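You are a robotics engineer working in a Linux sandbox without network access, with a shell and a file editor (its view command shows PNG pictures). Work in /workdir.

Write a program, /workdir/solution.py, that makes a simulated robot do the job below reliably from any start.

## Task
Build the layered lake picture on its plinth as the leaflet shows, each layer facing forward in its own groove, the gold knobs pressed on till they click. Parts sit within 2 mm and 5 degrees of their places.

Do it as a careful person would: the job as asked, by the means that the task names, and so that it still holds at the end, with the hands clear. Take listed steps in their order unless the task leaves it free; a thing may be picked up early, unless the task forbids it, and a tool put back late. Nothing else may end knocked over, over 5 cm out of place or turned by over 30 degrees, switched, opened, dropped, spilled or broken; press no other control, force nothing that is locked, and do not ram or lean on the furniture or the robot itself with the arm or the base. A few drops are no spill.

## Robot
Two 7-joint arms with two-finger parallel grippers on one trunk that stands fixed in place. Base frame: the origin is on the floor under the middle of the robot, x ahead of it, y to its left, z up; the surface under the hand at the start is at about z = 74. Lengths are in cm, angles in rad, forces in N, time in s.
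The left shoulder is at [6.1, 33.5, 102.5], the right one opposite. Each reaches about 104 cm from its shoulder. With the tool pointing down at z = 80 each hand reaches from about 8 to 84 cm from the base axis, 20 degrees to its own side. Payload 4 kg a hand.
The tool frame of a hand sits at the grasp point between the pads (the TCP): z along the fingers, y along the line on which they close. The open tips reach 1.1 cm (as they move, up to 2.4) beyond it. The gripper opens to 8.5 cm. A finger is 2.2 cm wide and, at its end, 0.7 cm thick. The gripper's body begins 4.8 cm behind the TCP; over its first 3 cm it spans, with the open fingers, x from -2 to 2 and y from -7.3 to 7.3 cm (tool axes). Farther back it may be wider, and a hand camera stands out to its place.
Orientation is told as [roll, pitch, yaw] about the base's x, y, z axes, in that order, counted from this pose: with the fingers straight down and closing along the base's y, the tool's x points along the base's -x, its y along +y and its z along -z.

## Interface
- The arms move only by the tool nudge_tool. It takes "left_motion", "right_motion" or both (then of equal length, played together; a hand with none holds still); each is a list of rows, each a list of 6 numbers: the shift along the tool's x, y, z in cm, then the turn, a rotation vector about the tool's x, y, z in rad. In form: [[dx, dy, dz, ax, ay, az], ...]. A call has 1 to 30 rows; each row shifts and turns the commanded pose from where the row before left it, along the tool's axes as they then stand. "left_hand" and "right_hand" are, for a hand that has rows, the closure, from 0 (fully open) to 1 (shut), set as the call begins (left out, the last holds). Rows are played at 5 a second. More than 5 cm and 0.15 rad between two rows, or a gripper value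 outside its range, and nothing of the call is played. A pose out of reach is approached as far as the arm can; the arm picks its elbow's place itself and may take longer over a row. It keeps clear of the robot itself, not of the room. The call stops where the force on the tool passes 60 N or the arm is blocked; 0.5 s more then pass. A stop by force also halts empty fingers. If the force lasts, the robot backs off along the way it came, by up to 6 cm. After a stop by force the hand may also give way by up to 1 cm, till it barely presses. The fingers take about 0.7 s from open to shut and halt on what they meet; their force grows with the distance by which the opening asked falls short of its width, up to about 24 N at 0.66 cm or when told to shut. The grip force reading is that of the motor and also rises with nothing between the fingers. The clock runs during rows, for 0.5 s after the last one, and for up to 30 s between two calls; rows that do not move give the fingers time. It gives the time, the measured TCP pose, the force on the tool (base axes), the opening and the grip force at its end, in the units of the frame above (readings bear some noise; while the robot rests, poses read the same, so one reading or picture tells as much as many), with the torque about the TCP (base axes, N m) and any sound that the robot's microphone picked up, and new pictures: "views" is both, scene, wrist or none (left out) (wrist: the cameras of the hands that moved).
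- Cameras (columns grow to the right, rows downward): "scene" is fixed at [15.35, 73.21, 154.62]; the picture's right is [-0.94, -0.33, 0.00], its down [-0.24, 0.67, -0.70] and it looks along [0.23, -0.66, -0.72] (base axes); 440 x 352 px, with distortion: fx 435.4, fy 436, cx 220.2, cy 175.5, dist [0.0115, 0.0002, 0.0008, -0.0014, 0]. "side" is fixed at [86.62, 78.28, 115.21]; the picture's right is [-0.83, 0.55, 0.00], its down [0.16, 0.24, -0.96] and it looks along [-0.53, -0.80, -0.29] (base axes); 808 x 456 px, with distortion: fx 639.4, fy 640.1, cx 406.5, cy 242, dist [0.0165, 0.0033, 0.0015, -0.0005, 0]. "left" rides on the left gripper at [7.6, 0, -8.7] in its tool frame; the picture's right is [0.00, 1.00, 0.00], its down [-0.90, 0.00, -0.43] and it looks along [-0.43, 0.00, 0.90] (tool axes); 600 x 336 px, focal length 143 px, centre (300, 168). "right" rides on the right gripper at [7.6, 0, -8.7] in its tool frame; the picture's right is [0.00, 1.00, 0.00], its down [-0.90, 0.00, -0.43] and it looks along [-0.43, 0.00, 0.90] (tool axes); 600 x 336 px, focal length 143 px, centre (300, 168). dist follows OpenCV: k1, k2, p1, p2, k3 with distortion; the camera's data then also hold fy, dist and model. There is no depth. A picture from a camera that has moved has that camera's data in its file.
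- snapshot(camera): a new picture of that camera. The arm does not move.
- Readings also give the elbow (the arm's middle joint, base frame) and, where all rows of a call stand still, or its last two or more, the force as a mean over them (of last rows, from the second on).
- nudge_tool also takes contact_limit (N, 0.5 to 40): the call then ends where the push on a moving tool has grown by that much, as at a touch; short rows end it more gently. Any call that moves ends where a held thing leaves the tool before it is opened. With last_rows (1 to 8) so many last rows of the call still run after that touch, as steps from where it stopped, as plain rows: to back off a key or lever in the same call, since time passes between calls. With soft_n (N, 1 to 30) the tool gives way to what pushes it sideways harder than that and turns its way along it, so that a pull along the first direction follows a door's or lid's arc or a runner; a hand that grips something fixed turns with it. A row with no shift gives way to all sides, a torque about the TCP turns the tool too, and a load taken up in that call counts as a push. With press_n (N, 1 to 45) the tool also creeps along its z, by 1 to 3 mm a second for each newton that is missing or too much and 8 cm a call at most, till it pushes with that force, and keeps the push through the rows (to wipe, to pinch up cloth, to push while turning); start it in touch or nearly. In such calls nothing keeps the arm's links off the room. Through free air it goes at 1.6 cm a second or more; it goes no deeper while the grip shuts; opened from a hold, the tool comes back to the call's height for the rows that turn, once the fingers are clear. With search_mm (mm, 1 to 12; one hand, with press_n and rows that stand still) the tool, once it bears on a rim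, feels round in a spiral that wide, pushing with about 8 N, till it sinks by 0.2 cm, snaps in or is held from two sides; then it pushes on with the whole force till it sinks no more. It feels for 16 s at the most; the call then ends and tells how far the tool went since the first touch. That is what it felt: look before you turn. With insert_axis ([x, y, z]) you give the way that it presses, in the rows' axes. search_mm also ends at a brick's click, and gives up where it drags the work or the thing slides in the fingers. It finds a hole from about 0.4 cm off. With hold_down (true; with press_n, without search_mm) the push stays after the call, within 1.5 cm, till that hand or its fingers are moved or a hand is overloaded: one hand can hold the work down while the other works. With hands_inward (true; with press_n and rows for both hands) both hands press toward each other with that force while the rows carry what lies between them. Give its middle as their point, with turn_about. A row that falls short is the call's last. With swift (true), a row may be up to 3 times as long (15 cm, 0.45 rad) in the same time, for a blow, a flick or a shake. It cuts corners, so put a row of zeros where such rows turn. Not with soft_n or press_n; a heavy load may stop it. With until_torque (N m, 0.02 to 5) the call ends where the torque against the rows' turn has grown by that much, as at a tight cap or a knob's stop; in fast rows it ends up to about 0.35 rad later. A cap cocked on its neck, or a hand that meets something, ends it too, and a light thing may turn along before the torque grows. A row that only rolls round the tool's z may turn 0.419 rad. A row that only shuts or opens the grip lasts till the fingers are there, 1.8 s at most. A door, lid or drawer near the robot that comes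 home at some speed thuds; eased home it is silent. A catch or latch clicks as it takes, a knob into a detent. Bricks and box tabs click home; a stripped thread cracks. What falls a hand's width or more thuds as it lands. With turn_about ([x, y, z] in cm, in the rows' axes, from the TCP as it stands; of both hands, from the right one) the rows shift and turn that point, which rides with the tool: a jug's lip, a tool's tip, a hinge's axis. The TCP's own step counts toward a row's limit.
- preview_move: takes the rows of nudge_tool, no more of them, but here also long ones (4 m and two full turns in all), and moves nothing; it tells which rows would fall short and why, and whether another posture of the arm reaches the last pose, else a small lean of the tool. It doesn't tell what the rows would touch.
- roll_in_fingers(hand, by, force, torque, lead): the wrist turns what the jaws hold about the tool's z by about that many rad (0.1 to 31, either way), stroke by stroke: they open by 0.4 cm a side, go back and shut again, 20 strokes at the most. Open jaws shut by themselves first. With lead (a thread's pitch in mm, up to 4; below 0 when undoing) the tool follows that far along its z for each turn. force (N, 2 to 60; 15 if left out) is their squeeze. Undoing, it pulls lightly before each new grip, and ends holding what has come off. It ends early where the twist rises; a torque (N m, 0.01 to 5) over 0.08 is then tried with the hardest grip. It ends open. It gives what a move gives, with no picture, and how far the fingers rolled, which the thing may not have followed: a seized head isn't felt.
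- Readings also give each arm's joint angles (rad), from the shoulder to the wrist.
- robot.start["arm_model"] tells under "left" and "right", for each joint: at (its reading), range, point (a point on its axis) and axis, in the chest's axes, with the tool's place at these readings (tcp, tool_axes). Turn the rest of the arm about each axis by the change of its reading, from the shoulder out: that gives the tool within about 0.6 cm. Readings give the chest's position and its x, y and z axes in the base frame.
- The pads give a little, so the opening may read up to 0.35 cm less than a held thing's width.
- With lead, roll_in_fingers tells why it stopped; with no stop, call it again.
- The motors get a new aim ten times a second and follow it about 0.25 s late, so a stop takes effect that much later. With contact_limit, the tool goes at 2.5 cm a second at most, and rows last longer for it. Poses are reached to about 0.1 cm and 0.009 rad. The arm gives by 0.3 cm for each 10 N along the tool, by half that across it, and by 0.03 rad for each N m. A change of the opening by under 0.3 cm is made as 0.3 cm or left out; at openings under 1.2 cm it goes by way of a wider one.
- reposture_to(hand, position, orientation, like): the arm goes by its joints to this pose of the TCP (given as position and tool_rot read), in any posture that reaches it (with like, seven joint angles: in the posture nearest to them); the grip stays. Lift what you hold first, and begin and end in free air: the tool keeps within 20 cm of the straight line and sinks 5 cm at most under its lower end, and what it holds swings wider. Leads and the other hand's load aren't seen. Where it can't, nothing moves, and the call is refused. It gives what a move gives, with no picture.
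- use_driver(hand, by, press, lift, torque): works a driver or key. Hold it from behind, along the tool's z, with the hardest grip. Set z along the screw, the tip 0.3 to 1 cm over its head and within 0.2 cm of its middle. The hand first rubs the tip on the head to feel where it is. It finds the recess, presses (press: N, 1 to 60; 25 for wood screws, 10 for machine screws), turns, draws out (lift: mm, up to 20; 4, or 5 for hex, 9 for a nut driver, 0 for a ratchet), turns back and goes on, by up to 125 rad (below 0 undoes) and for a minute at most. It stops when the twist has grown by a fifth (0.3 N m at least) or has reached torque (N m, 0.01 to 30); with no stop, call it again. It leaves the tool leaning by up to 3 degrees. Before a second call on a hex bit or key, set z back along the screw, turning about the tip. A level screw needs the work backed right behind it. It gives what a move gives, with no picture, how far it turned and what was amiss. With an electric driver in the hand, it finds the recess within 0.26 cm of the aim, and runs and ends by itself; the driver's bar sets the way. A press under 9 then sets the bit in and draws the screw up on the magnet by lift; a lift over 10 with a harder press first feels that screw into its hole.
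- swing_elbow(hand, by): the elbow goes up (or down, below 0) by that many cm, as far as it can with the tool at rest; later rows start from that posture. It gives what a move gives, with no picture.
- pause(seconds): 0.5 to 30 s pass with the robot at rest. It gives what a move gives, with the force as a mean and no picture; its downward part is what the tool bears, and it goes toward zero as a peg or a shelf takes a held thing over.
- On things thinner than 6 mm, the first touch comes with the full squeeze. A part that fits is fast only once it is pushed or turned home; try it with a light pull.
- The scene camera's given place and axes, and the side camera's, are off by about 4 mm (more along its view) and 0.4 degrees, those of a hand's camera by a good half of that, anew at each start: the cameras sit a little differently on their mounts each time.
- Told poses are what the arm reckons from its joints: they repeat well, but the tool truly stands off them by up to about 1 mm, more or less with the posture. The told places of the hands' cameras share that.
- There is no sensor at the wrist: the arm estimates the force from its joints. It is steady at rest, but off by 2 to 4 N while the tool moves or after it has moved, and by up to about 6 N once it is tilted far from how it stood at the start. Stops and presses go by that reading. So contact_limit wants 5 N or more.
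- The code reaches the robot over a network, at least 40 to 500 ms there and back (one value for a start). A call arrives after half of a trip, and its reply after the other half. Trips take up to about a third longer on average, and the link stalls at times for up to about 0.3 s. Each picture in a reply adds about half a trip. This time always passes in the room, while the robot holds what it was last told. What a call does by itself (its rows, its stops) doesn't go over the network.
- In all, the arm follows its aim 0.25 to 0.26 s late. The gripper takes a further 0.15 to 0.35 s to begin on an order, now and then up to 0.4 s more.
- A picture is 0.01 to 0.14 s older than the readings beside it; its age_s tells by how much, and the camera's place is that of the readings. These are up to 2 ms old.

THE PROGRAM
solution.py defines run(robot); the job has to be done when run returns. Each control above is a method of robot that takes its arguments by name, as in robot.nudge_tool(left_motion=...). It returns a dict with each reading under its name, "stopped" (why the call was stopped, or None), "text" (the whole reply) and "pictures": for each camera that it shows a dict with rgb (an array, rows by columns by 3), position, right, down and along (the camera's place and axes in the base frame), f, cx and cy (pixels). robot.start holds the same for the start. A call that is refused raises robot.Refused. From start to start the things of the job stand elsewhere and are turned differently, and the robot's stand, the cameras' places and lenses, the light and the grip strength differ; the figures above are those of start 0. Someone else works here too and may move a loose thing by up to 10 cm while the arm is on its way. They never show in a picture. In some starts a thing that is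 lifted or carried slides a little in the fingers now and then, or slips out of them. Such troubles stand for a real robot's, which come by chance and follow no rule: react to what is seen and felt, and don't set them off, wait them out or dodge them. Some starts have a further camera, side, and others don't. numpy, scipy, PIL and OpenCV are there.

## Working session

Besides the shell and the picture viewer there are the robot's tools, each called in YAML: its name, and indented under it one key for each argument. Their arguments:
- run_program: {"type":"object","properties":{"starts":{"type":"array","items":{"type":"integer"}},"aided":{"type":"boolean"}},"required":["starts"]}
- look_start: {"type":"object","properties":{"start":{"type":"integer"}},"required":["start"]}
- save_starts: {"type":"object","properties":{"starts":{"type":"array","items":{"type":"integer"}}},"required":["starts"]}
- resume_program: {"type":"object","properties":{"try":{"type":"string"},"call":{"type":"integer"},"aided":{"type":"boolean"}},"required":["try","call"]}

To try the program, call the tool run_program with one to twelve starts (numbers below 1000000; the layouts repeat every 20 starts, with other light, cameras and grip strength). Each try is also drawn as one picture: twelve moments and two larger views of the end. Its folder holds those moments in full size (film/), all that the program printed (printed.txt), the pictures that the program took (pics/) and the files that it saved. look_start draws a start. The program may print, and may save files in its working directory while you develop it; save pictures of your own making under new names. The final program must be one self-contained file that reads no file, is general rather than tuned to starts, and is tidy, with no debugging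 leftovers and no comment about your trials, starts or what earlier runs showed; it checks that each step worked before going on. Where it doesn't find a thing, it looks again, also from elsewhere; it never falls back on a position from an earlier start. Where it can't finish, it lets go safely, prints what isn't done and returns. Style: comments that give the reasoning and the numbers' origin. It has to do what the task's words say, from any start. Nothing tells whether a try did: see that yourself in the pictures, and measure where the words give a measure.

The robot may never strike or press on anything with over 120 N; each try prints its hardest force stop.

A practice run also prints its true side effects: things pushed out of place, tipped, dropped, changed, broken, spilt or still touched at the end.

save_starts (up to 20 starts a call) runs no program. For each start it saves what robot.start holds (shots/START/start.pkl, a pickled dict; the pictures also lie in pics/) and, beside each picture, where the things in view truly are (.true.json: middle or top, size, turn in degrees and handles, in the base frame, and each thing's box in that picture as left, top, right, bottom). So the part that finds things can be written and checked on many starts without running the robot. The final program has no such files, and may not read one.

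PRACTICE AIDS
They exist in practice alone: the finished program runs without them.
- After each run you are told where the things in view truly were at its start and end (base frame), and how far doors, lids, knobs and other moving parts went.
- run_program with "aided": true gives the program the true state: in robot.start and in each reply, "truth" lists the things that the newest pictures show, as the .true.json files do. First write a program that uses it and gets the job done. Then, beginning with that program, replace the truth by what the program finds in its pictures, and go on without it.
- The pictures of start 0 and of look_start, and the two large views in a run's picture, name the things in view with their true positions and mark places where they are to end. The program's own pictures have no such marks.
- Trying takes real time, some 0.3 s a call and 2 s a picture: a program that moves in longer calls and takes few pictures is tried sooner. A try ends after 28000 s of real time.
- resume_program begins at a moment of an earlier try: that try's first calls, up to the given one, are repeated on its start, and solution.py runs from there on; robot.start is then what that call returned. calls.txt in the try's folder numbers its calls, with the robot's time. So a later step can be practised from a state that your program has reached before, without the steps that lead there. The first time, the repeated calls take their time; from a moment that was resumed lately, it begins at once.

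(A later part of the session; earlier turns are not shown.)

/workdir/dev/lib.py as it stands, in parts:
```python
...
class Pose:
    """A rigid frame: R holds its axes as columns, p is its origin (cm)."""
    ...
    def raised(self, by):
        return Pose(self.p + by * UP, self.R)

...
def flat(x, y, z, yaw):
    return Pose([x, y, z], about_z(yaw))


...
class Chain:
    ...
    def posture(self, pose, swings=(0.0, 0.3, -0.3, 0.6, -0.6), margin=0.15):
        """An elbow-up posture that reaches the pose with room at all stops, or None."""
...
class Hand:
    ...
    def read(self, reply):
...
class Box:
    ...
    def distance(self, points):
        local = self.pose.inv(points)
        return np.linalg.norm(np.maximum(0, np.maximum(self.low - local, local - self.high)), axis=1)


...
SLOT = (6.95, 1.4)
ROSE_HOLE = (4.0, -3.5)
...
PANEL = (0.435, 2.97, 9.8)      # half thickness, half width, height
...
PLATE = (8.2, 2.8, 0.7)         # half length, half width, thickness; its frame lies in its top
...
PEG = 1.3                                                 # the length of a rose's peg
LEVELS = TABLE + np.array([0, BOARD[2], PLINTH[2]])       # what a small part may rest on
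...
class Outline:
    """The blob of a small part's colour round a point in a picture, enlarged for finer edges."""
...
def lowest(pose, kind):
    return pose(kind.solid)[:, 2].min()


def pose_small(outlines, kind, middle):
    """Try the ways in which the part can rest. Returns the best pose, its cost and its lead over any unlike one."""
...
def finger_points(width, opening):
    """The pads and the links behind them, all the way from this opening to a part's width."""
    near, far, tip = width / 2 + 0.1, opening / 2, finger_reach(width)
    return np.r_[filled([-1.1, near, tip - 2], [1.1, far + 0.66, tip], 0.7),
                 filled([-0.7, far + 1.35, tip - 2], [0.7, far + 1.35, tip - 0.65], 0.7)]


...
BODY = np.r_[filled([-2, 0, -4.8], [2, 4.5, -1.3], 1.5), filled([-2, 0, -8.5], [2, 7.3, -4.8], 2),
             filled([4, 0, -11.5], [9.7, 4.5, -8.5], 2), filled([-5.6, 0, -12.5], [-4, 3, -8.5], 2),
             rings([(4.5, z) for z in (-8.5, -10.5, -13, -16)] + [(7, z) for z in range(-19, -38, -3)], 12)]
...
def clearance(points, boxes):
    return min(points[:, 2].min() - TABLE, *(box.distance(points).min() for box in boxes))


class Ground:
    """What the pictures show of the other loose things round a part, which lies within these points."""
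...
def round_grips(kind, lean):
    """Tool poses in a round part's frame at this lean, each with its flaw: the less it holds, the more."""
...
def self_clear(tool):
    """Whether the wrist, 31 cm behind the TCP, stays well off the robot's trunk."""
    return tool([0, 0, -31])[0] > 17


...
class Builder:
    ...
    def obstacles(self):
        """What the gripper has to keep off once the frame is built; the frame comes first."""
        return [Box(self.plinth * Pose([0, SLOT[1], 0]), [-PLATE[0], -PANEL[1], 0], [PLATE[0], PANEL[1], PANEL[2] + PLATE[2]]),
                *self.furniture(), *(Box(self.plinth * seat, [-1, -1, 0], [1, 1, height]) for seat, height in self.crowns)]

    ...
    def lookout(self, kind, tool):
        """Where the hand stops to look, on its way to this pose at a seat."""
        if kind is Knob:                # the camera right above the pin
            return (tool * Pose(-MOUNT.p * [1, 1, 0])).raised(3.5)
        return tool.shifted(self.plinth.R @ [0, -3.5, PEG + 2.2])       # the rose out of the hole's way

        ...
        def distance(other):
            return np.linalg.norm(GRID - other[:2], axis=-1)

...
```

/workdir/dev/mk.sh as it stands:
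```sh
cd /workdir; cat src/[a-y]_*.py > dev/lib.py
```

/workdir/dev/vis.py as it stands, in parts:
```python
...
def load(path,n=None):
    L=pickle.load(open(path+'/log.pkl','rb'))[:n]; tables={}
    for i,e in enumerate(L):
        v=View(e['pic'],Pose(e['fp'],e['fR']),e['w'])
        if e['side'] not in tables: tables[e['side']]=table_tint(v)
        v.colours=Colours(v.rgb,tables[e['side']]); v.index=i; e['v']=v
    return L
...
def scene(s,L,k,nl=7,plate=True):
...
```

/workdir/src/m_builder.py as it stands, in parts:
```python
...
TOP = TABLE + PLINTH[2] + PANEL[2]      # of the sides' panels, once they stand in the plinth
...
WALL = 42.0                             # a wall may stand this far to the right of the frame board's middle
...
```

View /workdir/v/a.png

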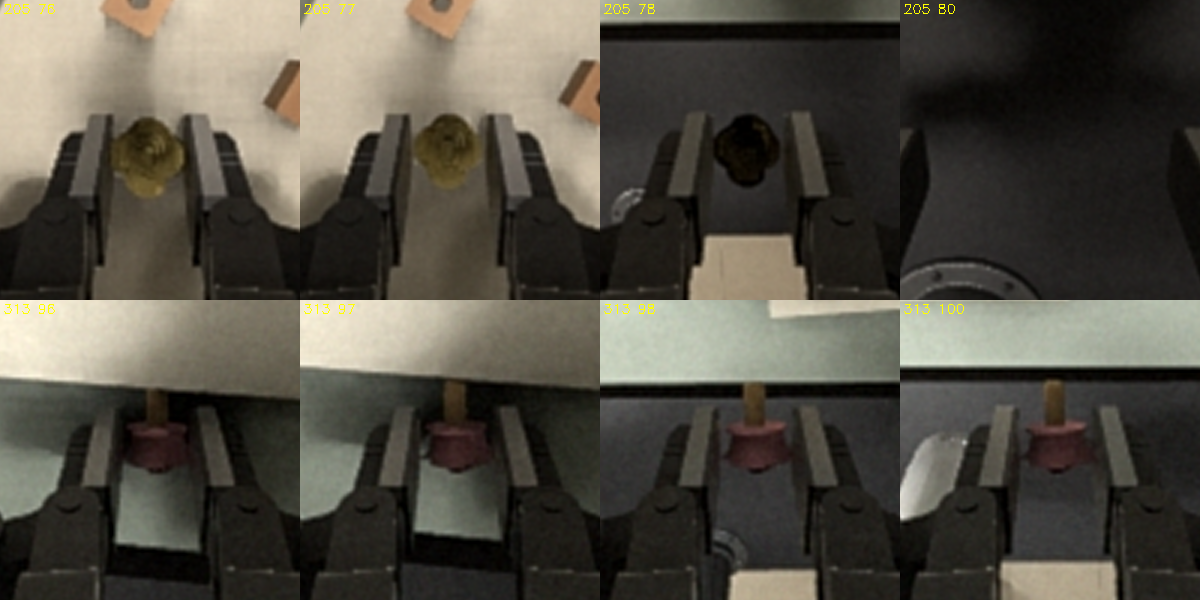

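```bash
cd /workdir && cat > dev/t81.py <<'E'
exec(open('/workdir/dev/vis.py').read())
def state(run,s,k,kind,point=None,crowns=2):
    L=load('runs/%s_start%d'%(run,s),k+1); b=scene(s,L,k)
    b.rack_pose=b.rack_board*flat(0,0,0,np.pi/2); b.right.chain.wall=b.board.p[1]-WALL
    b.crowns=[(Pose([g*SLOT[0],SLOT[1],PANEL[2]+PLATE[2]]),2.0) for g in (-1,1)][:crowns]
    side=L[k]['side']; hand=getattr(b,side); hand.q=L[k]['q']; hand.table=L[k]['v'].colours.base
    b.overview=[e['v'] for e in L if 'locate' in e['tag'] and 'look_down' in e['tag']][-1]
    views=[]
    for e in L[::-1]:
        if 'close_looks' not in e['tag']: break
        views.insert(0,e['v'])
    views=views[-3:]
    point=np.array(point); outl=[Outline(v,point,kind,hand.table) for v in views]; pose,cost,lead=pose_small(outl,kind,point)
    gap = LEVELS - lowest(pose, kind); gap = gap[np.abs(gap).argmin()]; pose = pose.raised(gap * (-0.2 < gap < 0.45))
    return b,hand,pose,Ground(views+[b.overview],pose(kind.solid*[1.25,1.25,1])),L
def why(b,hand,kind,goal):
    boxes=b.obstacles(); out={}
    for lean in np.radians([0,15,22.5,30,37.5,45,-15,-22.5,-30,-37.5,-45]):
        grips=round_grips(kind,lean); grip=grips[len(grips)//3][1]; row=''
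        for yaw in np.radians(np.arange(0,360,20)):
            tool=goal*flat(0,0,0,yaw)*grip
            ceiling=min(map(hand.chain.ceiling,[tool,b.lookout(kind,tool)])); rise=ceiling-max(tool.p[2],TOP)
            d=[box.distance(tool(BODY)).min() for box in boxes]; f=max(clearance((goal*flat(0,0,0,yaw)*g)(finger_points(kind.width,kind.width+1.2)),boxes) for _,g in grips)
            row+='%3s'%('r' if rise<=5 else str(int(np.argmin(d))) if min(d)<0.7 else 's' if not self_clear(tool) else 'q' if hand.chain.posture(tool.raised(2),margin=.25) is None else 'f' if f<0.12 else '+')
        print(hand.side,'%4.0f'%np.degrees(lean),row)
if __name__=='__main__':
    b,hand,pose,ground,L=state('031',201,75,GreenRose,[40,-28.8,76.3])
    goal=(b.plinth*Pose([ROSE_HOLE[0],ROSE_HOLE[1],-PEG])).raised(.55); print(goal.p,b.leaflet_x)
    for h in (b.right,b.left): why(b,h,GreenRose,goal)
E
python3 dev/t81.py; grep -h "leaflet" shots/1/pics/*true.json shots/1/*.json 2>/dev/null | head -0; python3 - <<'E'
import json,glob
for s in range(20):
    T={}
    for f in glob.glob('/workdir/shots/%d/**/*.true.json'%s,recursive=True):
        d=json.load(open(f)); d=d['things'] if isinstance(d,dict) and 'things' in d else d
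        for t in d: T[t['name']]=t
    l=T.get('lake picture leaflet'); print(s,l and (l['centre'],l['yaw'],l['size']),T['picture frame board']['centre'][:2],T['picture plinth']['centre'][:2],T['picture plinth']['yaw'])
E
```

```text
[59.64  4.93 75.65] 70.0
right    0   r  r  r  0  0  0  0  0  0  0  0  r  r  r  r  r  r  r
right   15   0  0  0  r  r  r  r  r  r  r  r  r  0  0  0  0  0  0
right   22   0  0  0  r  r  r  r  r  r  r  r  r  0  0  0  0  0  0
right   30   0  0  0  r  r  r  r  r  r  r  r  r  0  0  0  0  0  0
right   38   0  0  r  r  r  r  r  r  r  r  r  r  0  0  0  0  0  0
right   45   0  0  r  r  r  r  r  r  r  r  r  r  0  0  0  0  0  0
right  -15   r  r  r  0  0  0  0  0  0  0  0  0  r  r  r  r  r  r
right  -22   r  r  r  0  0  0  0  0  0  0  0  0  r  r  r  r  r  r
right  -30   r  r  r  0  0  0  0  0  0  0  0  0  r  r  r  r  r  r
right  -38   r  r  r  0  0  0  0  0  0  0  0  r  r  r  r  r  r  r
right  -45   r  r  r  0  0  0  0  0  0  0  0  r  r  r  r  r  r  r
left    0   0  0  0  0  0  0  0  0  0  0  0  0  0  0 16  0  0  0
left   15   0  r  r  r  r  r  r  0  0  0  0  0  0  0  0  0  0  0
left   22   0  r  r  r  r  r  r  r  0  0  0  0  0  0  0  0  0  0
left   30   r  r  r  r  r  r  r  r  0  0  0  0  0  0  0  0  0  0
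left   38   r  r  r  r  r  r  r  r  0  0  0  0  0  0  0  0  0  0
left   45   r  r  r  r  r  r  r  r  0  0  0  0  0  0  0  0  0  0
left  -15   0  0  0  0  0  0  0  0  0  0  r  r  r  r  r  r  0  0
left  -22   0  0  0  0  0  0  0  0  0  r  r  r  r  r  r  r  r  0
left  -30   0  0  0  0  0  0  0  0  0  r  r  r  r  r  r  r  r  0
left  -38   0  0  0  0  0  0  0  0  0  r  r  r  r  r  r  r  r  0
left  -45   0  0  0  0  0  0  0  0  0  r  r  r  r  r  r  r  r  0Traceback (most recent call last):
  File "<stdin>", line 7, in <module>
KeyError: 'picture frame board'
```

```bash
cd /workdir; ls; wc -l src/*.py; cat dev/b.sh; sh dev/b.sh
```

```text
__pycache__
bak
dev
pics
runs
shots
solution.py
src
start0
v
    95 src/a_head.py
   317 src/b_arm.py
   215 src/c_view.py
   152 src/d_models.py
   185 src/e_plan.py
   265 src/f_small.py
   247 src/g_fallen.py
   503 src/m_builder.py
   151 src/n_rescue.py
   380 src/o_small.py
  2510 total
cd /workdir; sh dev/mk.sh; cat dev/lib.py dev/rec.py dev/${1:-e9}.py > solution.py; python3 dev/lint.py
never used: ['TRUTH', 'os', 'run', 'truth']
unused in cue {'view'}
unused in cue {'view'}
```

```bash
cd /workdir; cat src/a_head.py src/b_arm.py
```

```text
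from contextlib import suppress
from itertools import product

import cv2
import numpy as np
from scipy import ndimage
from scipy.optimize import linear_sum_assignment
from scipy.spatial.transform import Rotation

UP = np.array([0.0, 0.0, 1.0])
HAND_DOWN = np.diag([-1.0, 1.0, -1.0])      # tool axes at roll = pitch = yaw = 0


class Trouble(Exception):
    """A step did not work, and may be tried afresh."""


class Lost(Trouble):
    """The carried part is no longer in the fingers."""


class Awkward(Trouble):
    """This hand can't get at something; the other one may."""


class GiveUp(Exception):
    """A step did not work, and another try would not help."""


FAILURES = (Trouble, ValueError, IndexError, cv2.error)     # the others arise where a picture shows nothing to fit


def unit(v):
    v = np.asarray(v, float)
    return v / np.linalg.norm(v)


def turn(vector):
    return cv2.Rodrigues(np.asarray(vector, float))[0]


def turn_of(matrix):
    return Rotation.from_matrix(matrix).as_rotvec()


def about_z(angle):
    return turn([0.0, 0.0, angle])


def wrap(angle):
    return (angle + np.pi) % (2 * np.pi) - np.pi


class Pose:
    """A rigid frame: R holds its axes as columns, p is its origin (cm)."""

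    def __init__(self, p=(0, 0, 0), R=None):
        self.p = np.array(p, float)
        self.R = np.eye(3) if R is None else np.array(R, float)

    def __mul__(self, other):
        return Pose(self.p + self.R @ other.p, self.R @ other.R)

    def __call__(self, points):
        return np.asarray(points, float) @ self.R.T + self.p

    @property
    def inv(self):
        return Pose(-self.R.T @ self.p, self.R.T)

    @property
    def yaw(self):
        return np.arctan2(self.R[1, 0], self.R[0, 0])

    def shifted(self, by):
        return Pose(self.p + by, self.R)

    def raised(self, by):
        return Pose(self.p + by * UP, self.R)

    def at_height(self, z):
        return Pose([self.p[0], self.p[1], z], self.R)

    def moved(self, step):
        """Shifted and turned along its own axes by a 6-vector."""
        return self * Pose(step[:3], turn(step[3:]))


def flat(x, y, z, yaw):
    return Pose([x, y, z], about_z(yaw))


def hand_down(p, yaw, lean=0.0):
    """Fingers down. The camera lies toward yaw + 180 degrees; a lean lowers it."""
    return Pose(p, about_z(yaw) @ HAND_DOWN @ turn([0, -lean, 0]))


# ---------------------------------------------------------------- arms

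class Chain:
    """Kinematics of one arm, from the model given with the start."""

    def __init__(self, start, side):
        model = start["arm_model"][side]
        chest = Pose(start["chest position"], np.array(start["chest axes"]).T)
        self.q0 = np.array(model["at"])
        self.limits = np.array(model["range"])
        self.points = chest(model["point"])
        self.axes = np.array([unit(chest.R @ a) for a in model["axis"]])
        axes = Rotation.from_matrix(np.array(model["tool_axes"]).T).as_matrix()
        self.tool = chest * Pose(model["tcp"], axes)
        self.wrist = np.linalg.norm(self.tool.p - self.points[5])
        # Shoulder to wrist, with the elbow still bent by half a radian.
        self.span = 0.968 * np.linalg.norm(np.diff(self.points[1::2], axis=0), axis=1).sum()
        self.wall = -np.inf           # the y of a wall on the robot's right

    def ceiling(self, pose):
        """The greatest height at which the arm can hold the tool over this place."""
        wrist = pose.p - self.wrist * pose.R[:, 2] - self.points[1]
        rise = self.span ** 2 - wrist[0] ** 2 - wrist[1] ** 2
        return pose.p[2] - wrist[2] + np.sqrt(rise) if rise > 0 else -np.inf

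    def forward(self, q):
        R, t, points, axes = np.eye(3), np.zeros(3), [], []
        for point, axis, angle in zip(self.points, self.axes, q - self.q0):
            points.append(R @ point + t)
            axes.append(R @ axis)
            step = turn(axis * angle)
            t = t + R @ (point - step @ point)
            R = R @ step
        return Pose(t, R) * self.tool, np.array(points), np.array(axes)

    def error(self, pose, q):
        """The way from the tool to the pose, and the Jacobian; 30 cm count as one radian."""
        now, points, axes = self.forward(q)
        error = np.r_[(pose.p - now.p) / 30, cv2.Rodrigues(pose.R @ now.R.T)[0].ravel()]
        return error, np.vstack([np.cross(axes, now.p - points).T / 30, axes.T])

    def solve(self, pose, q):
        """Newton steps from q; the third joint (the elbow's swing) stays as it is."""
        q = np.array(q, float)
        for _ in range(30):
            error, J = self.error(pose, q)
            if np.linalg.norm(error) < 5e-4:
                return q
            J[:, 2] = 0
            step = np.linalg.solve(J.T @ J + 1e-4 * np.eye(7), J.T @ error)
            q += step * min(1.0, 0.6 / np.abs(step).max())
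        return None

    def follow(self, poses, q):
        """The joints after these poses, moving as little as they can, as rows move them.

        None if a joint comes near its stop or the arm nearly stretches or straightens its wrist.
        """
        q = np.array(q, float)
        least = min(0.12, self.room(q) - 0.01)
        for pose in poses:
            for _ in range(2):
                error, J = self.error(pose, q)
                q += J.T @ np.linalg.solve(J @ J.T + 1e-4 * np.eye(6), error)
            if np.linalg.norm(error) > 0.03 or self.room(q) < least or q[3] < 0.3:
                return None
        return q if self.off_wall(q) else None

    def off_wall(self, q):
        """Whether the elbow, some 5 cm thick, keeps clear of the wall."""
        return self.forward(q)[1][3, 1] > self.wall + 8

    def room(self, q):
        """Least distance of a joint from its stop (rad). The elbow needs far less: the pose fixes its bend."""
        return np.minimum(q - self.limits[:, 0], (self.limits[:, 1] - q) * [1, 1, 1, 6, 1, 1, 1]).min()

    def posture(self, pose, swings=(0.0, 0.3, -0.3, 0.6, -0.6), margin=0.15):
        """An elbow-up posture that reaches the pose with room at all stops, or None."""
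        wrist = pose.p - self.wrist * pose.R[:, 2] - self.points[0]
        heading = np.arctan2(wrist[1], wrist[0])
        roll = (heading - pose.yaw) * self.axes[0][2]
        for swing in swings:
            q = self.solve(pose, [heading * self.axes[0][2], 0.6, swing, 1.5, 0, 1.1, -roll])
            if q is not None and self.room(wrap(q)) > margin and q[5] > 0.15 and abs(q[4]) < 2.0 and self.off_wall(q):
                return wrap(q)
        return None


class Hand:
    """One arm with its gripper and camera."""

    def __init__(self, robot, side):
        self.robot, self.side = robot, side
        self.chain = Chain(robot.start, side)
        self.closure = 0.0
        self.fix = Pose()             # the camera's true frame within the told one
        self.safe = CLEAR             # the height at which hand and load pass over everything
        self.origin = None            # where it gripped what it holds, and with what opening it came
        self.held = Pose()            # the last thing that it gripped, in the tool's frame
        self.table = None             # the table's tint in this camera
        self.bias = np.zeros(3)       # the tool's place by the camera's reading, less that by its own
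        self.read(robot.start)
        self.aim = self.pose          # the commanded pose, from which rows count
        self.sure = True              # False where a touch has left the aim only roughly known

    def read(self, reply):
        side = self.side
        self.reply = reply
        R = Rotation.from_euler("xyz", reply[side + "_tool_rot"]).as_matrix() @ HAND_DOWN
        self.pose = Pose(reply[side + "_position"] + self.bias, R)
        self.q = np.array(reply[side + "_joint angles"])
        self.force = np.array(reply[side + "_force"])
        self.width = reply[side + "_gripper_width"]

    def call(self, control, **arguments):
        try:
            self.read(getattr(self.robot, control)(**arguments))
        except self.robot.Refused as why:
            raise Awkward("the %s arm refused a move: %s" % (self.side, why))

    def play(self, poses, opening=None, **options):
        """Send the poses as rows. Returns why the call stopped, or None."""
        if opening is not None:
            self.closure = float(np.clip(1 - opening / 8.5, 0, 1))
        for first in range(0, len(poses), 30):
            rows, last = [], self.aim
            for pose in poses[first:first + 30]:
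                step = last.inv * pose
                rows.append([float(v) for v in np.r_[step.p, turn_of(step.R)]])
                last = pose
            arguments = {self.side + "_motion": rows, **options}
            if opening is not None and first == 0:
                arguments[self.side + "_hand"] = self.closure
            self.call("nudge_tool", **arguments)
            self.aim = last
            if self.reply["stopped"] or "press_n" in options or "soft_n" in options:
                self.aim, self.sure = self.pose, False
            if self.reply["stopped"]:
                return self.reply["stopped"]
        return None

    def line(self, goal, step=4.0, start=None):
        """Poses on the straight way to the goal, at most step cm and 0.147 rad apart."""
        start = start or self.aim
        swing = turn_of(start.R.T @ goal.R)
        n = int(max(1, np.ceil(np.linalg.norm(goal.p - start.p) / step - 1e-6),
                    np.ceil(np.linalg.norm(swing) / 0.147)))
        return [Pose(start.p + (goal.p - start.p) * k / n, start.R @ turn(swing * k / n))
                for k in range(1, n + 1)]

    def check(self, stopped):
        if stopped and "left the tool" in stopped:
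            self.origin = None
            raise Lost("the part slipped out of the %s hand" % self.side)
        if stopped:
            raise Trouble("the %s hand %s" % (self.side, stopped))

    def arrive(self, stopped):
        """Check a move through free air, and keep the aim in step with the readings."""
        self.check(stopped)
        for _ in range(2):
            off = self.aim.inv * self.pose
            off = np.r_[off.p, turn_of(off.R)]
            short = self.sure and (np.linalg.norm(off[:3]) > 0.4 or np.linalg.norm(off[3:]) > 0.02)
            if not short:
                self.aim = self.aim.moved(off * (0.4 if self.sure else 1.0))
                self.sure = True
                return
            self.check(self.play([self.aim] * 3))         # it may only be lagging
        self.aim, self.sure = self.pose, False
        raise Awkward("the %s hand fell short of its aim" % self.side)

    def advance(self, goal, step, force):
        """Straight to the goal, or till something bears. Returns whether it did."""
        stopped = self.play(self.line(goal, step), contact_limit=force)
        if stopped and "as much as was asked" not in stopped:
            self.check(stopped)
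        return bool(stopped)

    def lower(self, z, step=0.4, force=6):
        return self.advance(self.aim.at_height(z), step, force)

    def touch(self, z):
        """Lower a held part so slowly that it won't be pushed along in the pads. Returns the height reached."""
        self.lower(z, 0.1, 5)
        return self.pose.p[2]

    def feed(self, aim, rim, end, shifts):
        """Lower a part past a rim, down to the end (both heights of the TCP). Returns whether it went in.

        Where it lands on the rim it is lifted, and tried again at the next shift.
        """
        ahead = about_z(aim.yaw)
        for shift in shifts:
            self.move(self.aim.at_height(rim + 0.35), aim.shifted(ahead @ shift).at_height(rim + 0.35))
            # 0.35 cm too deep means about 4 N, whatever the force reading does.
            self.lower(rim - 0.35, 0.15, 5)
            if self.pose.p[2] < rim - 0.15 and self.touch(end) < rim - 0.6 * (rim - end):
                note("  fed", shift, self.pose.p - aim.p, "%.2f %.2f" % (rim - self.pose.p[2], rim - end))
                return True
            note("  miss", shift, self.pose.p - aim.p, "%.2f" % (rim - self.pose.p[2]))
        return False

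    def press(self, force, rows=5, **options):
        """Push straight down with this force, however the tool leans. Returns whether something clicked."""
        down = (self.aim.R.T @ -UP).tolist()
        stopped = self.play([self.aim] * rows, press_n=force, insert_axis=down, **options)
        if stopped and "left the tool" in stopped:
            self.check(stopped)
        return any(sound in str(self.reply.get("heard")) for sound in ("snap", "click"))

    def move(self, *legs, opening=None, **options):
        """Straight moves that end in free air; a leg is a pose or (pose, cm per row)."""
        poses = []
        for leg in legs:
            goal, step = leg if isinstance(leg, tuple) else (leg, 4.0)
            poses += self.line(goal, step, poses[-1] if poses else None)
        self.arrive(self.play(poses, opening, **options))

    def route(self, goal, height, start, q):
        """Rows up to the height, across and down, and the joints after them; None if there are none.

        The tool turns about the vertical the short way, or the long way if a joint forbids that.
        Far out, the way sinks under the height as far as the arm's length demands.
        """
        def lowered(pose):
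            return pose.at_height(min(pose.p[2], max(self.chain.ceiling(pose), min(start.p[2], goal.p[2]))))

        first, over = (pose.at_height(max(height, pose.p[2])) for pose in (start, goal))
        up = self.line(lowered(first), start=start) if lowered(first).p[2] > start.p[2] else []
        down = self.line(goal, start=lowered(over)) if lowered(over).p[2] > goal.p[2] else []
        whole = over.R @ first.R.T
        short = np.arctan2(whole[1, 0] - whole[0, 1], whole[0, 0] + whole[1, 1])
        tilt = turn_of((about_z(short) @ first.R).T @ over.R)
        way = max(np.linalg.norm(over.p - first.p), np.linalg.norm(lowered(over).p - lowered(first).p))
        for spin in (short, short - np.copysign(2 * np.pi, short)):
            n = int(max(1, np.ceil(way / 4.0), np.ceil((abs(spin) + np.linalg.norm(tilt)) / 0.145)))
            rows = list(up)
            for k in np.arange(1, n + 1) / n:
                pose = Pose(first.p + (over.p - first.p) * k, about_z(spin * k) @ first.R @ turn(tilt * k))
                rows += self.line(lowered(pose), 4.9, rows[-1] if rows else start)
            rows += down or self.line(goal, start=rows[-1])[int(np.allclose(goal.p, rows[-1].p)):]
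            end = self.chain.follow(rows, q)
            if end is not None:
                return rows, end
        return None

    def travel(self, goal, height=0.0, opening=None):
        """Go to the goal by way of the height; by the joints where rows can't do it."""
        if abs(self.q[2]) > 1.0:              # rows let the elbow drift sideways over time
            self.call("swing_elbow", hand=self.side, by=30)
        way = self.route(goal, height, self.aim, self.q)
        if way:
            self.arrive(self.play(way[0], opening))
            return

        def high(pose):                       # going by the joints, the tool may sink by some cm on the way
            return pose.at_height(max(pose.p[2], min(height + 4, self.chain.ceiling(pose))))

        # The change of posture ends over the goal, or nearer to the place where the arm has most freedom.
        inward = (self.chain.points[1] * [1, 0.7, 0] + [36, 0, 0] - goal.p) * [1, 1, 0]
        for share in (0, 0.3, 0.6, 1):
            via = high(goal.shifted(share * inward))
            q = self.chain.posture(via)
            if q is not None and (share == 0 or self.route(goal, height, via, q)):
                self.move(high(self.aim), opening=opening)
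                with suppress(Awkward):
                    self.reposture(via, q)
                    return self.arrive(self.play(self.route(goal, height, via, q)[0] if share else self.line(goal)))
        raise Awkward("out of the %s hand's reach" % self.side)

    def reposture(self, goal, q):
        angles = Rotation.from_matrix(goal.R @ HAND_DOWN).as_euler("xyz")
        self.call("reposture_to", hand=self.side, position=(goal.p - self.bias).tolist(),
                  orientation=angles.tolist(), like=q.tolist())
        self.aim = self.pose if self.reply["stopped"] else goal
        self.arrive(self.reply["stopped"])

    def grip(self, opening):
        """Drive the fingers to this opening (cm) and wait for them."""
        self.play([self.aim], opening)
        return self.width

    def pinch(self, width):
        """Close on a frail thing in the least steps there are (0.3 cm, about 12 N) till it is held."""
        for opening in np.arange(width + 0.24, width - 1.1, -0.31):
            self.play([self.aim] * 3, opening)
            if self.reply[self.side + "_gripper_force"] > 11:
                break
        return self.width

    def let_go(self, opening, rise):
        self.grip(opening)
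        self.origin, self.safe = None, CLEAR
        self.move(self.aim.raised(rise))

    def feel(self, pose, point, depth, height=1.5):
        """Lower the shut fingertips, turned as in the pose, on a point. Returns how far over it they stop."""
        # Of leaning fingers only the lower edge touches.
        tip = [-np.clip(8 * pose.R[2, 0], -1.0, 1.0), 0, finger_reach(0)]
        over = pose.shifted(point - pose(tip))
        self.move(over.raised(height), opening=0)
        self.grip(0)
        return self.touch(over.p[2] - depth) - over.p[2]

    def look(self):
        """A picture. Its camera pose is the finest reading there is, so it also trims the others."""
        view = View(self.robot.snapshot(camera=self.side)["pictures"][self.side], self.fix, self.width)
        if self.table is None:
            self.table = table_tint(view)
        view.colours = Colours(view.rgb, self.table)
        trim = 0.3 * (view.tool.p - self.pose.p)
        self.bias = self.bias + trim
        self.aim, self.pose = self.aim.shifted(trim), self.pose.shifted(trim)
        return view
```

```bash
cd /workdir; cat src/c_view.py src/d_models.py
```

```text
# ---------------------------------------------------------------- pictures

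# The hand camera's nominal place on the tool (from the robot's description).
MOUNT = Pose([7.56, 0.0, -8.73], np.array([[0, 1, 0], [-0.9025, 0, -0.4307], [-0.4307, 0, 0.9025]]).T)


def finger_reach(opening):
    """How far the tips stand beyond the TCP; they move on an arc as they shut."""
    return 2.4 - 1.3 * (max(opening, 0.0) / 8.5) ** 2.6


class Box:
    """A box given by its frame and its lower and upper corner in that frame."""

    def __init__(self, pose, low, high):
        self.pose, self.low, self.high = pose, np.array(low, float), np.array(high, float)

    def hides(self, eye, points, grow=0.0):
        """Whether the box, grown all round, lies between the eye above and each point under its top."""
        back = self.pose.inv
        a = back(eye)
        ray = back(points) - a
        ray[np.abs(ray) < 1e-9] = 1e-9
        t0, t1 = (self.low - grow - a) / ray, (self.high + grow - a) / ray
        enter, leave = np.minimum(t0, t1).max(1), np.maximum(t0, t1).min(1)
        top = self.pose((self.low + self.high) / 2)[2] + np.abs(self.pose.R[2]) @ (self.high - self.low) / 2
        return (enter < leave) & (enter < 1) & (leave > 0) & (points[:, 2] < top - 0.15)

    def distance(self, points):
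        local = self.pose.inv(points)
        return np.linalg.norm(np.maximum(0, np.maximum(self.low - local, local - self.high)), axis=1)


class View:
    """A hand camera's picture. fix is the camera's true frame within the told one."""

    def __init__(self, picture, fix, opening):
        axes = np.array([picture["right"], picture["down"], picture["along"]], float).T
        self.told = Pose(picture["position"], Rotation.from_matrix(axes).as_matrix())
        self.camera = self.told * fix
        self.tool = self.told * MOUNT.inv
        self.opening = opening
        self.f = float(picture["f"])
        self.centre = np.array([picture["cx"] - 0.5, picture["cy"] - 0.5])   # as array indices
        self.rgb = np.asarray(picture["rgb"], np.float32)
        if picture.get("dist") is not None:
            (cx, cy), fy = self.centre, picture.get("fy", self.f)
            self.rgb = cv2.undistort(self.rgb, np.array([[self.f, 0, cx], [0, fy, cy], [0, 0, 1]]),
                                     np.array(picture["dist"], float), None,
                                     np.array([[self.f, 0, cx], [0, self.f, cy], [0, 0, 1]]))

    def pixels(self, points, camera=None):
        local = (camera or self.camera).inv(points)
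        return self.f * local[..., :2] / np.maximum(local[..., 2:], 0.1) + self.centre

    def rays(self, pixels):
        plane = (np.asarray(pixels, float) - self.centre) / self.f
        return np.concatenate([plane, np.ones_like(plane[..., :1])], -1) @ self.camera.R.T

    def on_level(self, pixels, z):
        rays = self.rays(pixels)
        return self.camera.p + rays * (z - self.camera.p[2]) / rays[..., 2:]

    def sample(self, pixels, image=None):
        pixels = np.asarray(pixels, np.float32)
        grid = pixels.reshape(pixels.shape[0], -1, 2)
        image = self.rgb if image is None else image
        out = cv2.remap(image, grid, None, cv2.INTER_LINEAR, borderMode=cv2.BORDER_REPLICATE)
        return out.reshape(pixels.shape[:-1] + image.shape[2:])

    def inside(self, pixels, margin=3):
        height, width = self.rgb.shape[:2]
        return (pixels > margin).all(-1) & (pixels < [width - 1 - margin, height - 1 - margin]).all(-1)

    def shows(self, points, boxes=(), grow=0.25):
        """Whether points are in the picture, and hidden neither by the gripper nor by boxes."""
        half, tip = self.opening / 2, finger_reach(self.opening)
        gripper = [Box(self.tool, [-2, -4.5, -12], [2, 4.5, -5.9])]
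        for hand in (self.tool, self.tool * flat(0, 0, 0, np.pi)):      # each finger, and the links behind it
            gripper += [Box(hand, [-1.1, half, -3], [1.1, half + 1.3, tip]),
                        Box(hand, [-1.3, half, -12], [1.3, 7.3, tip - 4.2])]
        seen = self.inside(self.pixels(points))
        for box in [*gripper, *boxes]:
            seen &= ~box.hides(self.camera.p, points, grow)
        return seen


def woodness(rgb):
    """Red over green, which shade hardly changes: wood 0.16, board 0.02, table -0.03."""
    return (rgb[..., 0] - rgb[..., 1]) / (rgb[..., 0] + rgb[..., 1] + 12)


def lightness(rgb):
    return np.log(rgb.sum(-1) + 20)


def any_change(rgb):
    return np.log(rgb + 10)


def ink(rgb):
    """High for what is dyed or dark, low for the white board."""
    return (rgb.max(-1) - 2 * rgb.min(-1)) / 100


class Edges:
    """Points on a part's edges, each with the edge's direction and the way out of the part.

    cue maps colours to a number that falls by at least drop from inside to outside,
    or to three numbers of which one changes by that much.
    """

    def __init__(self, points, along, out, cue, drop):
        self.points = np.asarray(points, float).reshape(-1, 3)
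        self.along = np.broadcast_to(along, self.points.shape)
        self.out = np.broadcast_to(out, self.points.shape)
        self.cue, self.drop = cue, drop

    def placed(self, pose):
        return Edges(pose(self.points), self.along @ pose.R.T, self.out @ pose.R.T, self.cue, self.drop)

    def only(self, keep):
        return Edges(self.points[keep], self.along[keep], self.out[keep], self.cue, self.drop)


def segment(a, b, out, cue, drop, spacing=0.35):
    a, b = np.array(a, float), np.array(b, float)
    n = max(2, int(round(np.linalg.norm(b - a) / spacing)) + 1)
    return Edges(np.linspace(a, b, n), unit(b - a), np.array(out, float), cue, drop)


def circle(centre, radius, cue, drop, n=16):
    """A level circle; a negative radius makes it a hole."""
    angle = np.arange(n) * 2 * np.pi / n
    out = np.c_[np.cos(angle), np.sin(angle), np.zeros(n)]
    return Edges(np.array(centre) + abs(radius) * out, np.cross(UP, out), np.sign(radius) * out, cue, drop)


def measure(view, pose, edges, reach, boxes=()):
    """Find the edges near where the pose puts them.

    Returns the model points found, their picture normals, how far along these they lie,
    and how many were looked for.
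    """
    world = pose(edges.points)
    at = view.pixels(world)
    keep = view.shows(world, boxes)
    if not keep.any():
        return np.zeros((0, 3)), np.zeros((0, 2)), np.zeros(0), 0
    world, at = world[keep], at[keep]
    along = view.pixels(world + 0.01 * edges.along[keep] @ pose.R.T) - at
    along /= np.linalg.norm(along, axis=1, keepdims=True) + 1e-12
    normal = along[:, ::-1] * [1, -1]
    outward = view.pixels(world + 0.01 * edges.out[keep] @ pose.R.T) - at
    normal *= np.sign((normal * outward).sum(1, keepdims=True))
    steps = np.arange(-reach - 2.5, reach + 2.51, 0.5)
    line = at[:, None] + steps[:, None] * normal[:, None]
    profile = sum(view.sample(line + k * along[:, None]) for k in (-0.7, 0, 0.7)) / 3
    cue = edges.cue(profile)
    fall = cue[:, 3:-7] + cue[:, 2:-8] - cue[:, 7:-3] - cue[:, 8:-2]
    if fall.ndim == 3:
        fall = np.abs(fall).max(2)
    best = np.argmax(fall * (1 - 0.3 * (steps[5:-5] / reach) ** 2), 1)
    rows = np.arange(len(best))
    good = fall[rows, best] / 2 > edges.drop
    # Below a pixel: unmix each colour into the inner and the outer one. The shares need not add up to 1,
    # as the ground darkens toward a part; the fourth channel only holds them near it where the hues are alike.
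    window = profile[rows[:, None], best[:, None] + np.arange(1, 10)]
    window = np.concatenate([window, np.full(window.shape[:2] + (1,), 15.0)], -1)
    sides = np.stack([window[:, :2].mean(1), window[:, -2:].mean(1)], 1)
    mix = 1 - (window @ np.linalg.pinv(sides))[..., 0]
    centre = steps[best + 5]
    offset = centre + 1.75 - 0.5 * mix[:, 1:-1].sum(1)
    good &= np.abs(offset - centre) < 1.3
    return edges.points[keep][good], normal[good], ((at * normal).sum(1) + offset)[good], int(keep.sum())


class Fit:
    """Moves a model's numbers x till its edges lie on those in the pictures.

    place(x) gives a (camera, part) pose for each view; edges(view, part) gives the edges to seek.
    spread is how far each number is expected to be from its first guess; boxes(view) gives what is in the way.
    """

    def __init__(self, views, place, edges, guess, spread, reaches=(6, 3, 1.5), boxes=None):
        guess, spread = np.array(guess, float), np.array(spread, float)
        x = guess.copy()
        for reach in reaches:
            found, self.sought = [], 0
            for view, (camera, part) in zip(views, place(x)):
                seen_as = view.camera * camera.inv * part
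                parts = [measure(view, seen_as, e, reach, boxes(view) if boxes else ()) for e in edges(view, seen_as)]
                found.append([np.concatenate([p[i] for p in parts]) for i in range(3)])
                self.sought += sum(p[3] for p in parts)

            def misses(x):
                return np.concatenate([(view.pixels(part(points), camera) * normal).sum(1) - target
                                       for view, (camera, part), (points, normal, target)
                                       in zip(views, place(x), found)])

            miss = misses(x)
            J = np.stack([(misses(x + d) - miss) * 1e3 for d in np.diag(spread) * 1e-3], 1)
            step = np.zeros(len(x))
            # Outliers lose their say step by step; 0.5 px is an edge point's worth.
            for scale in reach * np.array([1.0, 0.6, 0.4, 0.3, 0.3]):
                weight = 1 / (1 + ((miss + J @ step) / scale) ** 2) ** 2 / 0.5 ** 2
                normal_matrix = J.T @ (J * weight[:, None]) + np.eye(len(x))
                step = -np.linalg.solve(normal_matrix, J.T @ (weight * miss) + (x - guess) / spread)
            x = x + step * spread
        self.x, self.miss, self.found = x, misses(x), found
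        self.error = np.sqrt(np.diag(np.linalg.inv(normal_matrix))) * spread
        self.count = int((np.abs(self.miss) < 0.8).sum())
        self.share = self.count / max(self.sought, 1)


# ---------------------------------------------------------------- the kit

PLINTH = (9.0, 5.4, 2.4)        # half length, half depth, height; its frame lies in its top
SLOT = (6.95, 1.4)
ROSE_HOLE = (4.0, -3.5)


def slab_edges(view, pose, half, height, cue, drop, way=1, corner=0.7, feet=True):
    """The outline of a slab, or with way = -1 of a window in it.

    Each side of the outline is a top edge, or the foot of a wall that is in sight.
    """
    eye, edges = pose.inv(view.camera.p), []
    for axis in (0, 1):
        for sign in (-1, 1):
            out, along = sign * np.eye(3)[axis], np.eye(3)[1 - axis] * (half[1 - axis] - corner)
            wall = way * (eye @ out - half[axis]) * height / (eye[2] + height) * view.f / eye[2]
            # A wall under 3 px wide blurs into its top edge.
            if wall < 0.5 or (wall > 3 if feet else wall < 1.5):
                middle = out * half[axis] - UP * height * (wall > 3)
                edges.append(segment(middle - along, middle + along, way * out, cue, drop))
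    return edges


def plinth_edges(view, pose):
    """The outline, and the rims of the dark slots and holes."""
    edges = slab_edges(view, pose, PLINTH[:2], PLINTH[2], woodness, 0.04)
    for sign in (-1, 1):
        x, y = sign * SLOT[0], SLOT[1]
        edges.append(circle([sign * ROSE_HOLE[0], ROSE_HOLE[1], 0], -0.32, any_change, 0.2, 8))
        for k in (-1, 1):
            edges.append(segment([x + k * 0.44, y - 1.6, 0], [x + k * 0.44, y + 1.6, 0], [-k, 0, 0], lightness, 0.2, 0.6))
            edges.append(segment([x - 0.15, y + k * 2.03, 0], [x + 0.15, y + k * 2.03, 0], [0, -k, 0], lightness, 0.2))
    return edges


# A side's frame lies where its tenon leaves the panel; x is the way that its grooves face.
PANEL = (0.435, 2.97, 9.8)      # half thickness, half width, height
RIB, TENON, PIN, PIN_RADIUS = 0.52, 1.4, 1.8, 0.4
SIDE_BOX = ([-PANEL[0], -PANEL[1], 0], [PANEL[0] + RIB, PANEL[1], PANEL[2]])


def lack_of_red(rgb):
    return -np.log(rgb[..., 0] + 10)


def side_edges(view, pose):
    """The outline of the teal panel. Ribs cover its inner face, so that never counts as teal."""
    t, w, h = PANEL
    eye = pose.inv(view.camera.p)
    back, near = eye[0] < -t, np.sign(eye[1])
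    end = abs(eye[1]) > w + 0.5

    def edge(a, b, out, spacing=0.35):
        return segment(a, b, out, lack_of_red, 0.15, spacing)

    edges = [edge([-t + 0.2, -near * w, h], [t - 0.2, -near * w, h], [0, -near, 0], 0.15)]
    if end:
        edges += [edge([t, near * w, 0.4], [t, near * w, h - 0.4], [1, 0, 0]),
                  edge([-t + 0.2, near * w, 0], [t - 0.2, near * w, 0], [0, 0, -1], 0.1),
                  segment([-t + 0.2, near * w, h], [t - 0.2, near * w, h], UP, any_change, 0.12, 0.1)]
    if back:
        edges += [edge([-t, -w + 0.3, 0], [-t, w - 0.3, 0], [0, 0, -1]),
                  edge([-t, -near * w, 0.4], [-t, -near * w, h - 0.4], [0, -near, 0])]
    else:
        edges += [edge([-t, sign * 1.2, h], [-t, sign * (w - 0.2), h], [-1, 0, 0]) for sign in (-1, 1)]
        if end:
            edges.append(edge([-t, near * w, 0.4], [-t, near * w, h - 0.4], [-1, 0, 0]))
    return edges


def held_side_edges(view, pose):
    """The edges that cross a side in the hand: its foot and its top, on the face under the camera."""
    t, w, h = PANEL
    eye = pose.inv(view.camera.p)
    if abs(eye[1]) > w:
        a, b = np.array([[0.2 - t, w, 0], [t - 0.2, w, 0]]) * [1, np.sign(eye[1]), 1]
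    else:
        a, b = np.array([[-t, 1.0, 0], [-t, 1.6, 0]])
    edges = [segment(a, b, -UP, lack_of_red, 0.15, 0.1), segment(a + h * UP, b + h * UP, UP, any_change, 0.12, 0.1)]
    return edges if abs(eye[1]) > w or eye[0] < 0 else edges[1:]       # the ribs hide the inner face


def top_edges(view, pose):
    """What shows of a standing side from above: the teal top's outline and the pin's far rim."""
    t, w, h = PANEL
    eye = pose.inv(view.camera.p)
    rim = circle([0, 0, h + PIN], PIN_RADIUS, woodness, 0.06, 16)
    edges = [rim.only(rim.out @ eye < 1.5)]
    for sign in (-1, 1):
        if eye[0] > -t - 0.3:
            edges.append(segment([-t, sign * 1.5, h], [-t, sign * (w - 0.2), h], [-1, 0, 0], lack_of_red, 0.15, 0.2))
        if sign * eye[1] < w + 0.3:
            edges.append(segment([0.2 - t, sign * w, h], [t - 0.2, sign * w, h], [0, sign, 0], lack_of_red, 0.15, 0.08))
    return edges


# A layer's frame lies in the middle of its lower edge; its front faces -y, as the plinth's does.
LAYER = (6.45, 0.15, 9.6)       # half width, half thickness, height
LAYER_BOX = ([-LAYER[0], -LAYER[1], 0], LAYER)
GROOVE_PITCH = 0.8


def layer_edges(view, pose):
    """The outline of a layer seen edge-on from above, where it stands out beyond the rack's rails."""
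    w, t, h = LAYER
    eye = pose.inv(view.camera.p)
    edges = []
    for end in (-1, 1):
        edges.append(segment([end * w, -0.06, h], [end * w, 0.06, h], [end, 0, 0], ink, 0.2, 0.03))
        for face in (-1, 1):
            inner = [end * w, face * t, 2.5] if face * eye[1] > t else [end * 4.3, face * t, h]
            edges.append(segment(inner, [end * (w - 0.2), face * t, h - 0.05], [0, face, 0], ink, 0.2,
                                 np.linalg.norm(np.subtract(inner, [end * w, 0, h])) / 7))
    return edges


def layer_corner(view, pose):
    """Of a layer in the hand, the lower corner under the camera ends the outline."""
    end = np.sign(pose.inv(view.camera.p)[0])
    return [segment([end * LAYER[0], -0.04, 0], [end * LAYER[0], 0.04, 0], [end, 0, 0], ink, 0.15, 0.02)]


RACK_PITCH = 3.8
RAILS = ([-5.05, -0.85, 0], [5.05, 0.85, 1.2])      # the pair that makes a slot


def leaning(way):
    """A layer that was brushed leans by 0.1 rad to the front (1) or the back (-1) of its slot."""
    return Pose(R=turn([0.1 * way, 0, 0]))


PLATE = (8.2, 2.8, 0.7)         # half length, half width, thickness; its frame lies in its top
WINDOW = (5.6, 2.05)
PLATE_BOX = ([-PLATE[0], -PLATE[1], -PLATE[2]], [PLATE[0], PLATE[1], 0])


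def plate_edges(view, pose, cue=woodness, drop=0.04, feet=True):
    return (slab_edges(view, pose, PLATE[:2], PLATE[2], cue, drop, 1, 0.5, feet)
            + slab_edges(view, pose, WINDOW, PLATE[2], cue, drop, -1, 0.5, feet))


def held_plate_edges(view, pose):
    """In the hand the plate may be seen against other wood."""
    return plate_edges(view, pose, any_change, 0.1) + [circle([s * SLOT[0], 0, 0], -0.44, any_change, 0.15) for s in (-1, 1)]


def fitted_plate_edges(view, pose):
    """On the frame the feet of the plate's walls are lost against the layers, so only top edges count."""
    return plate_edges(view, pose, any_change, 0.12, False)
```

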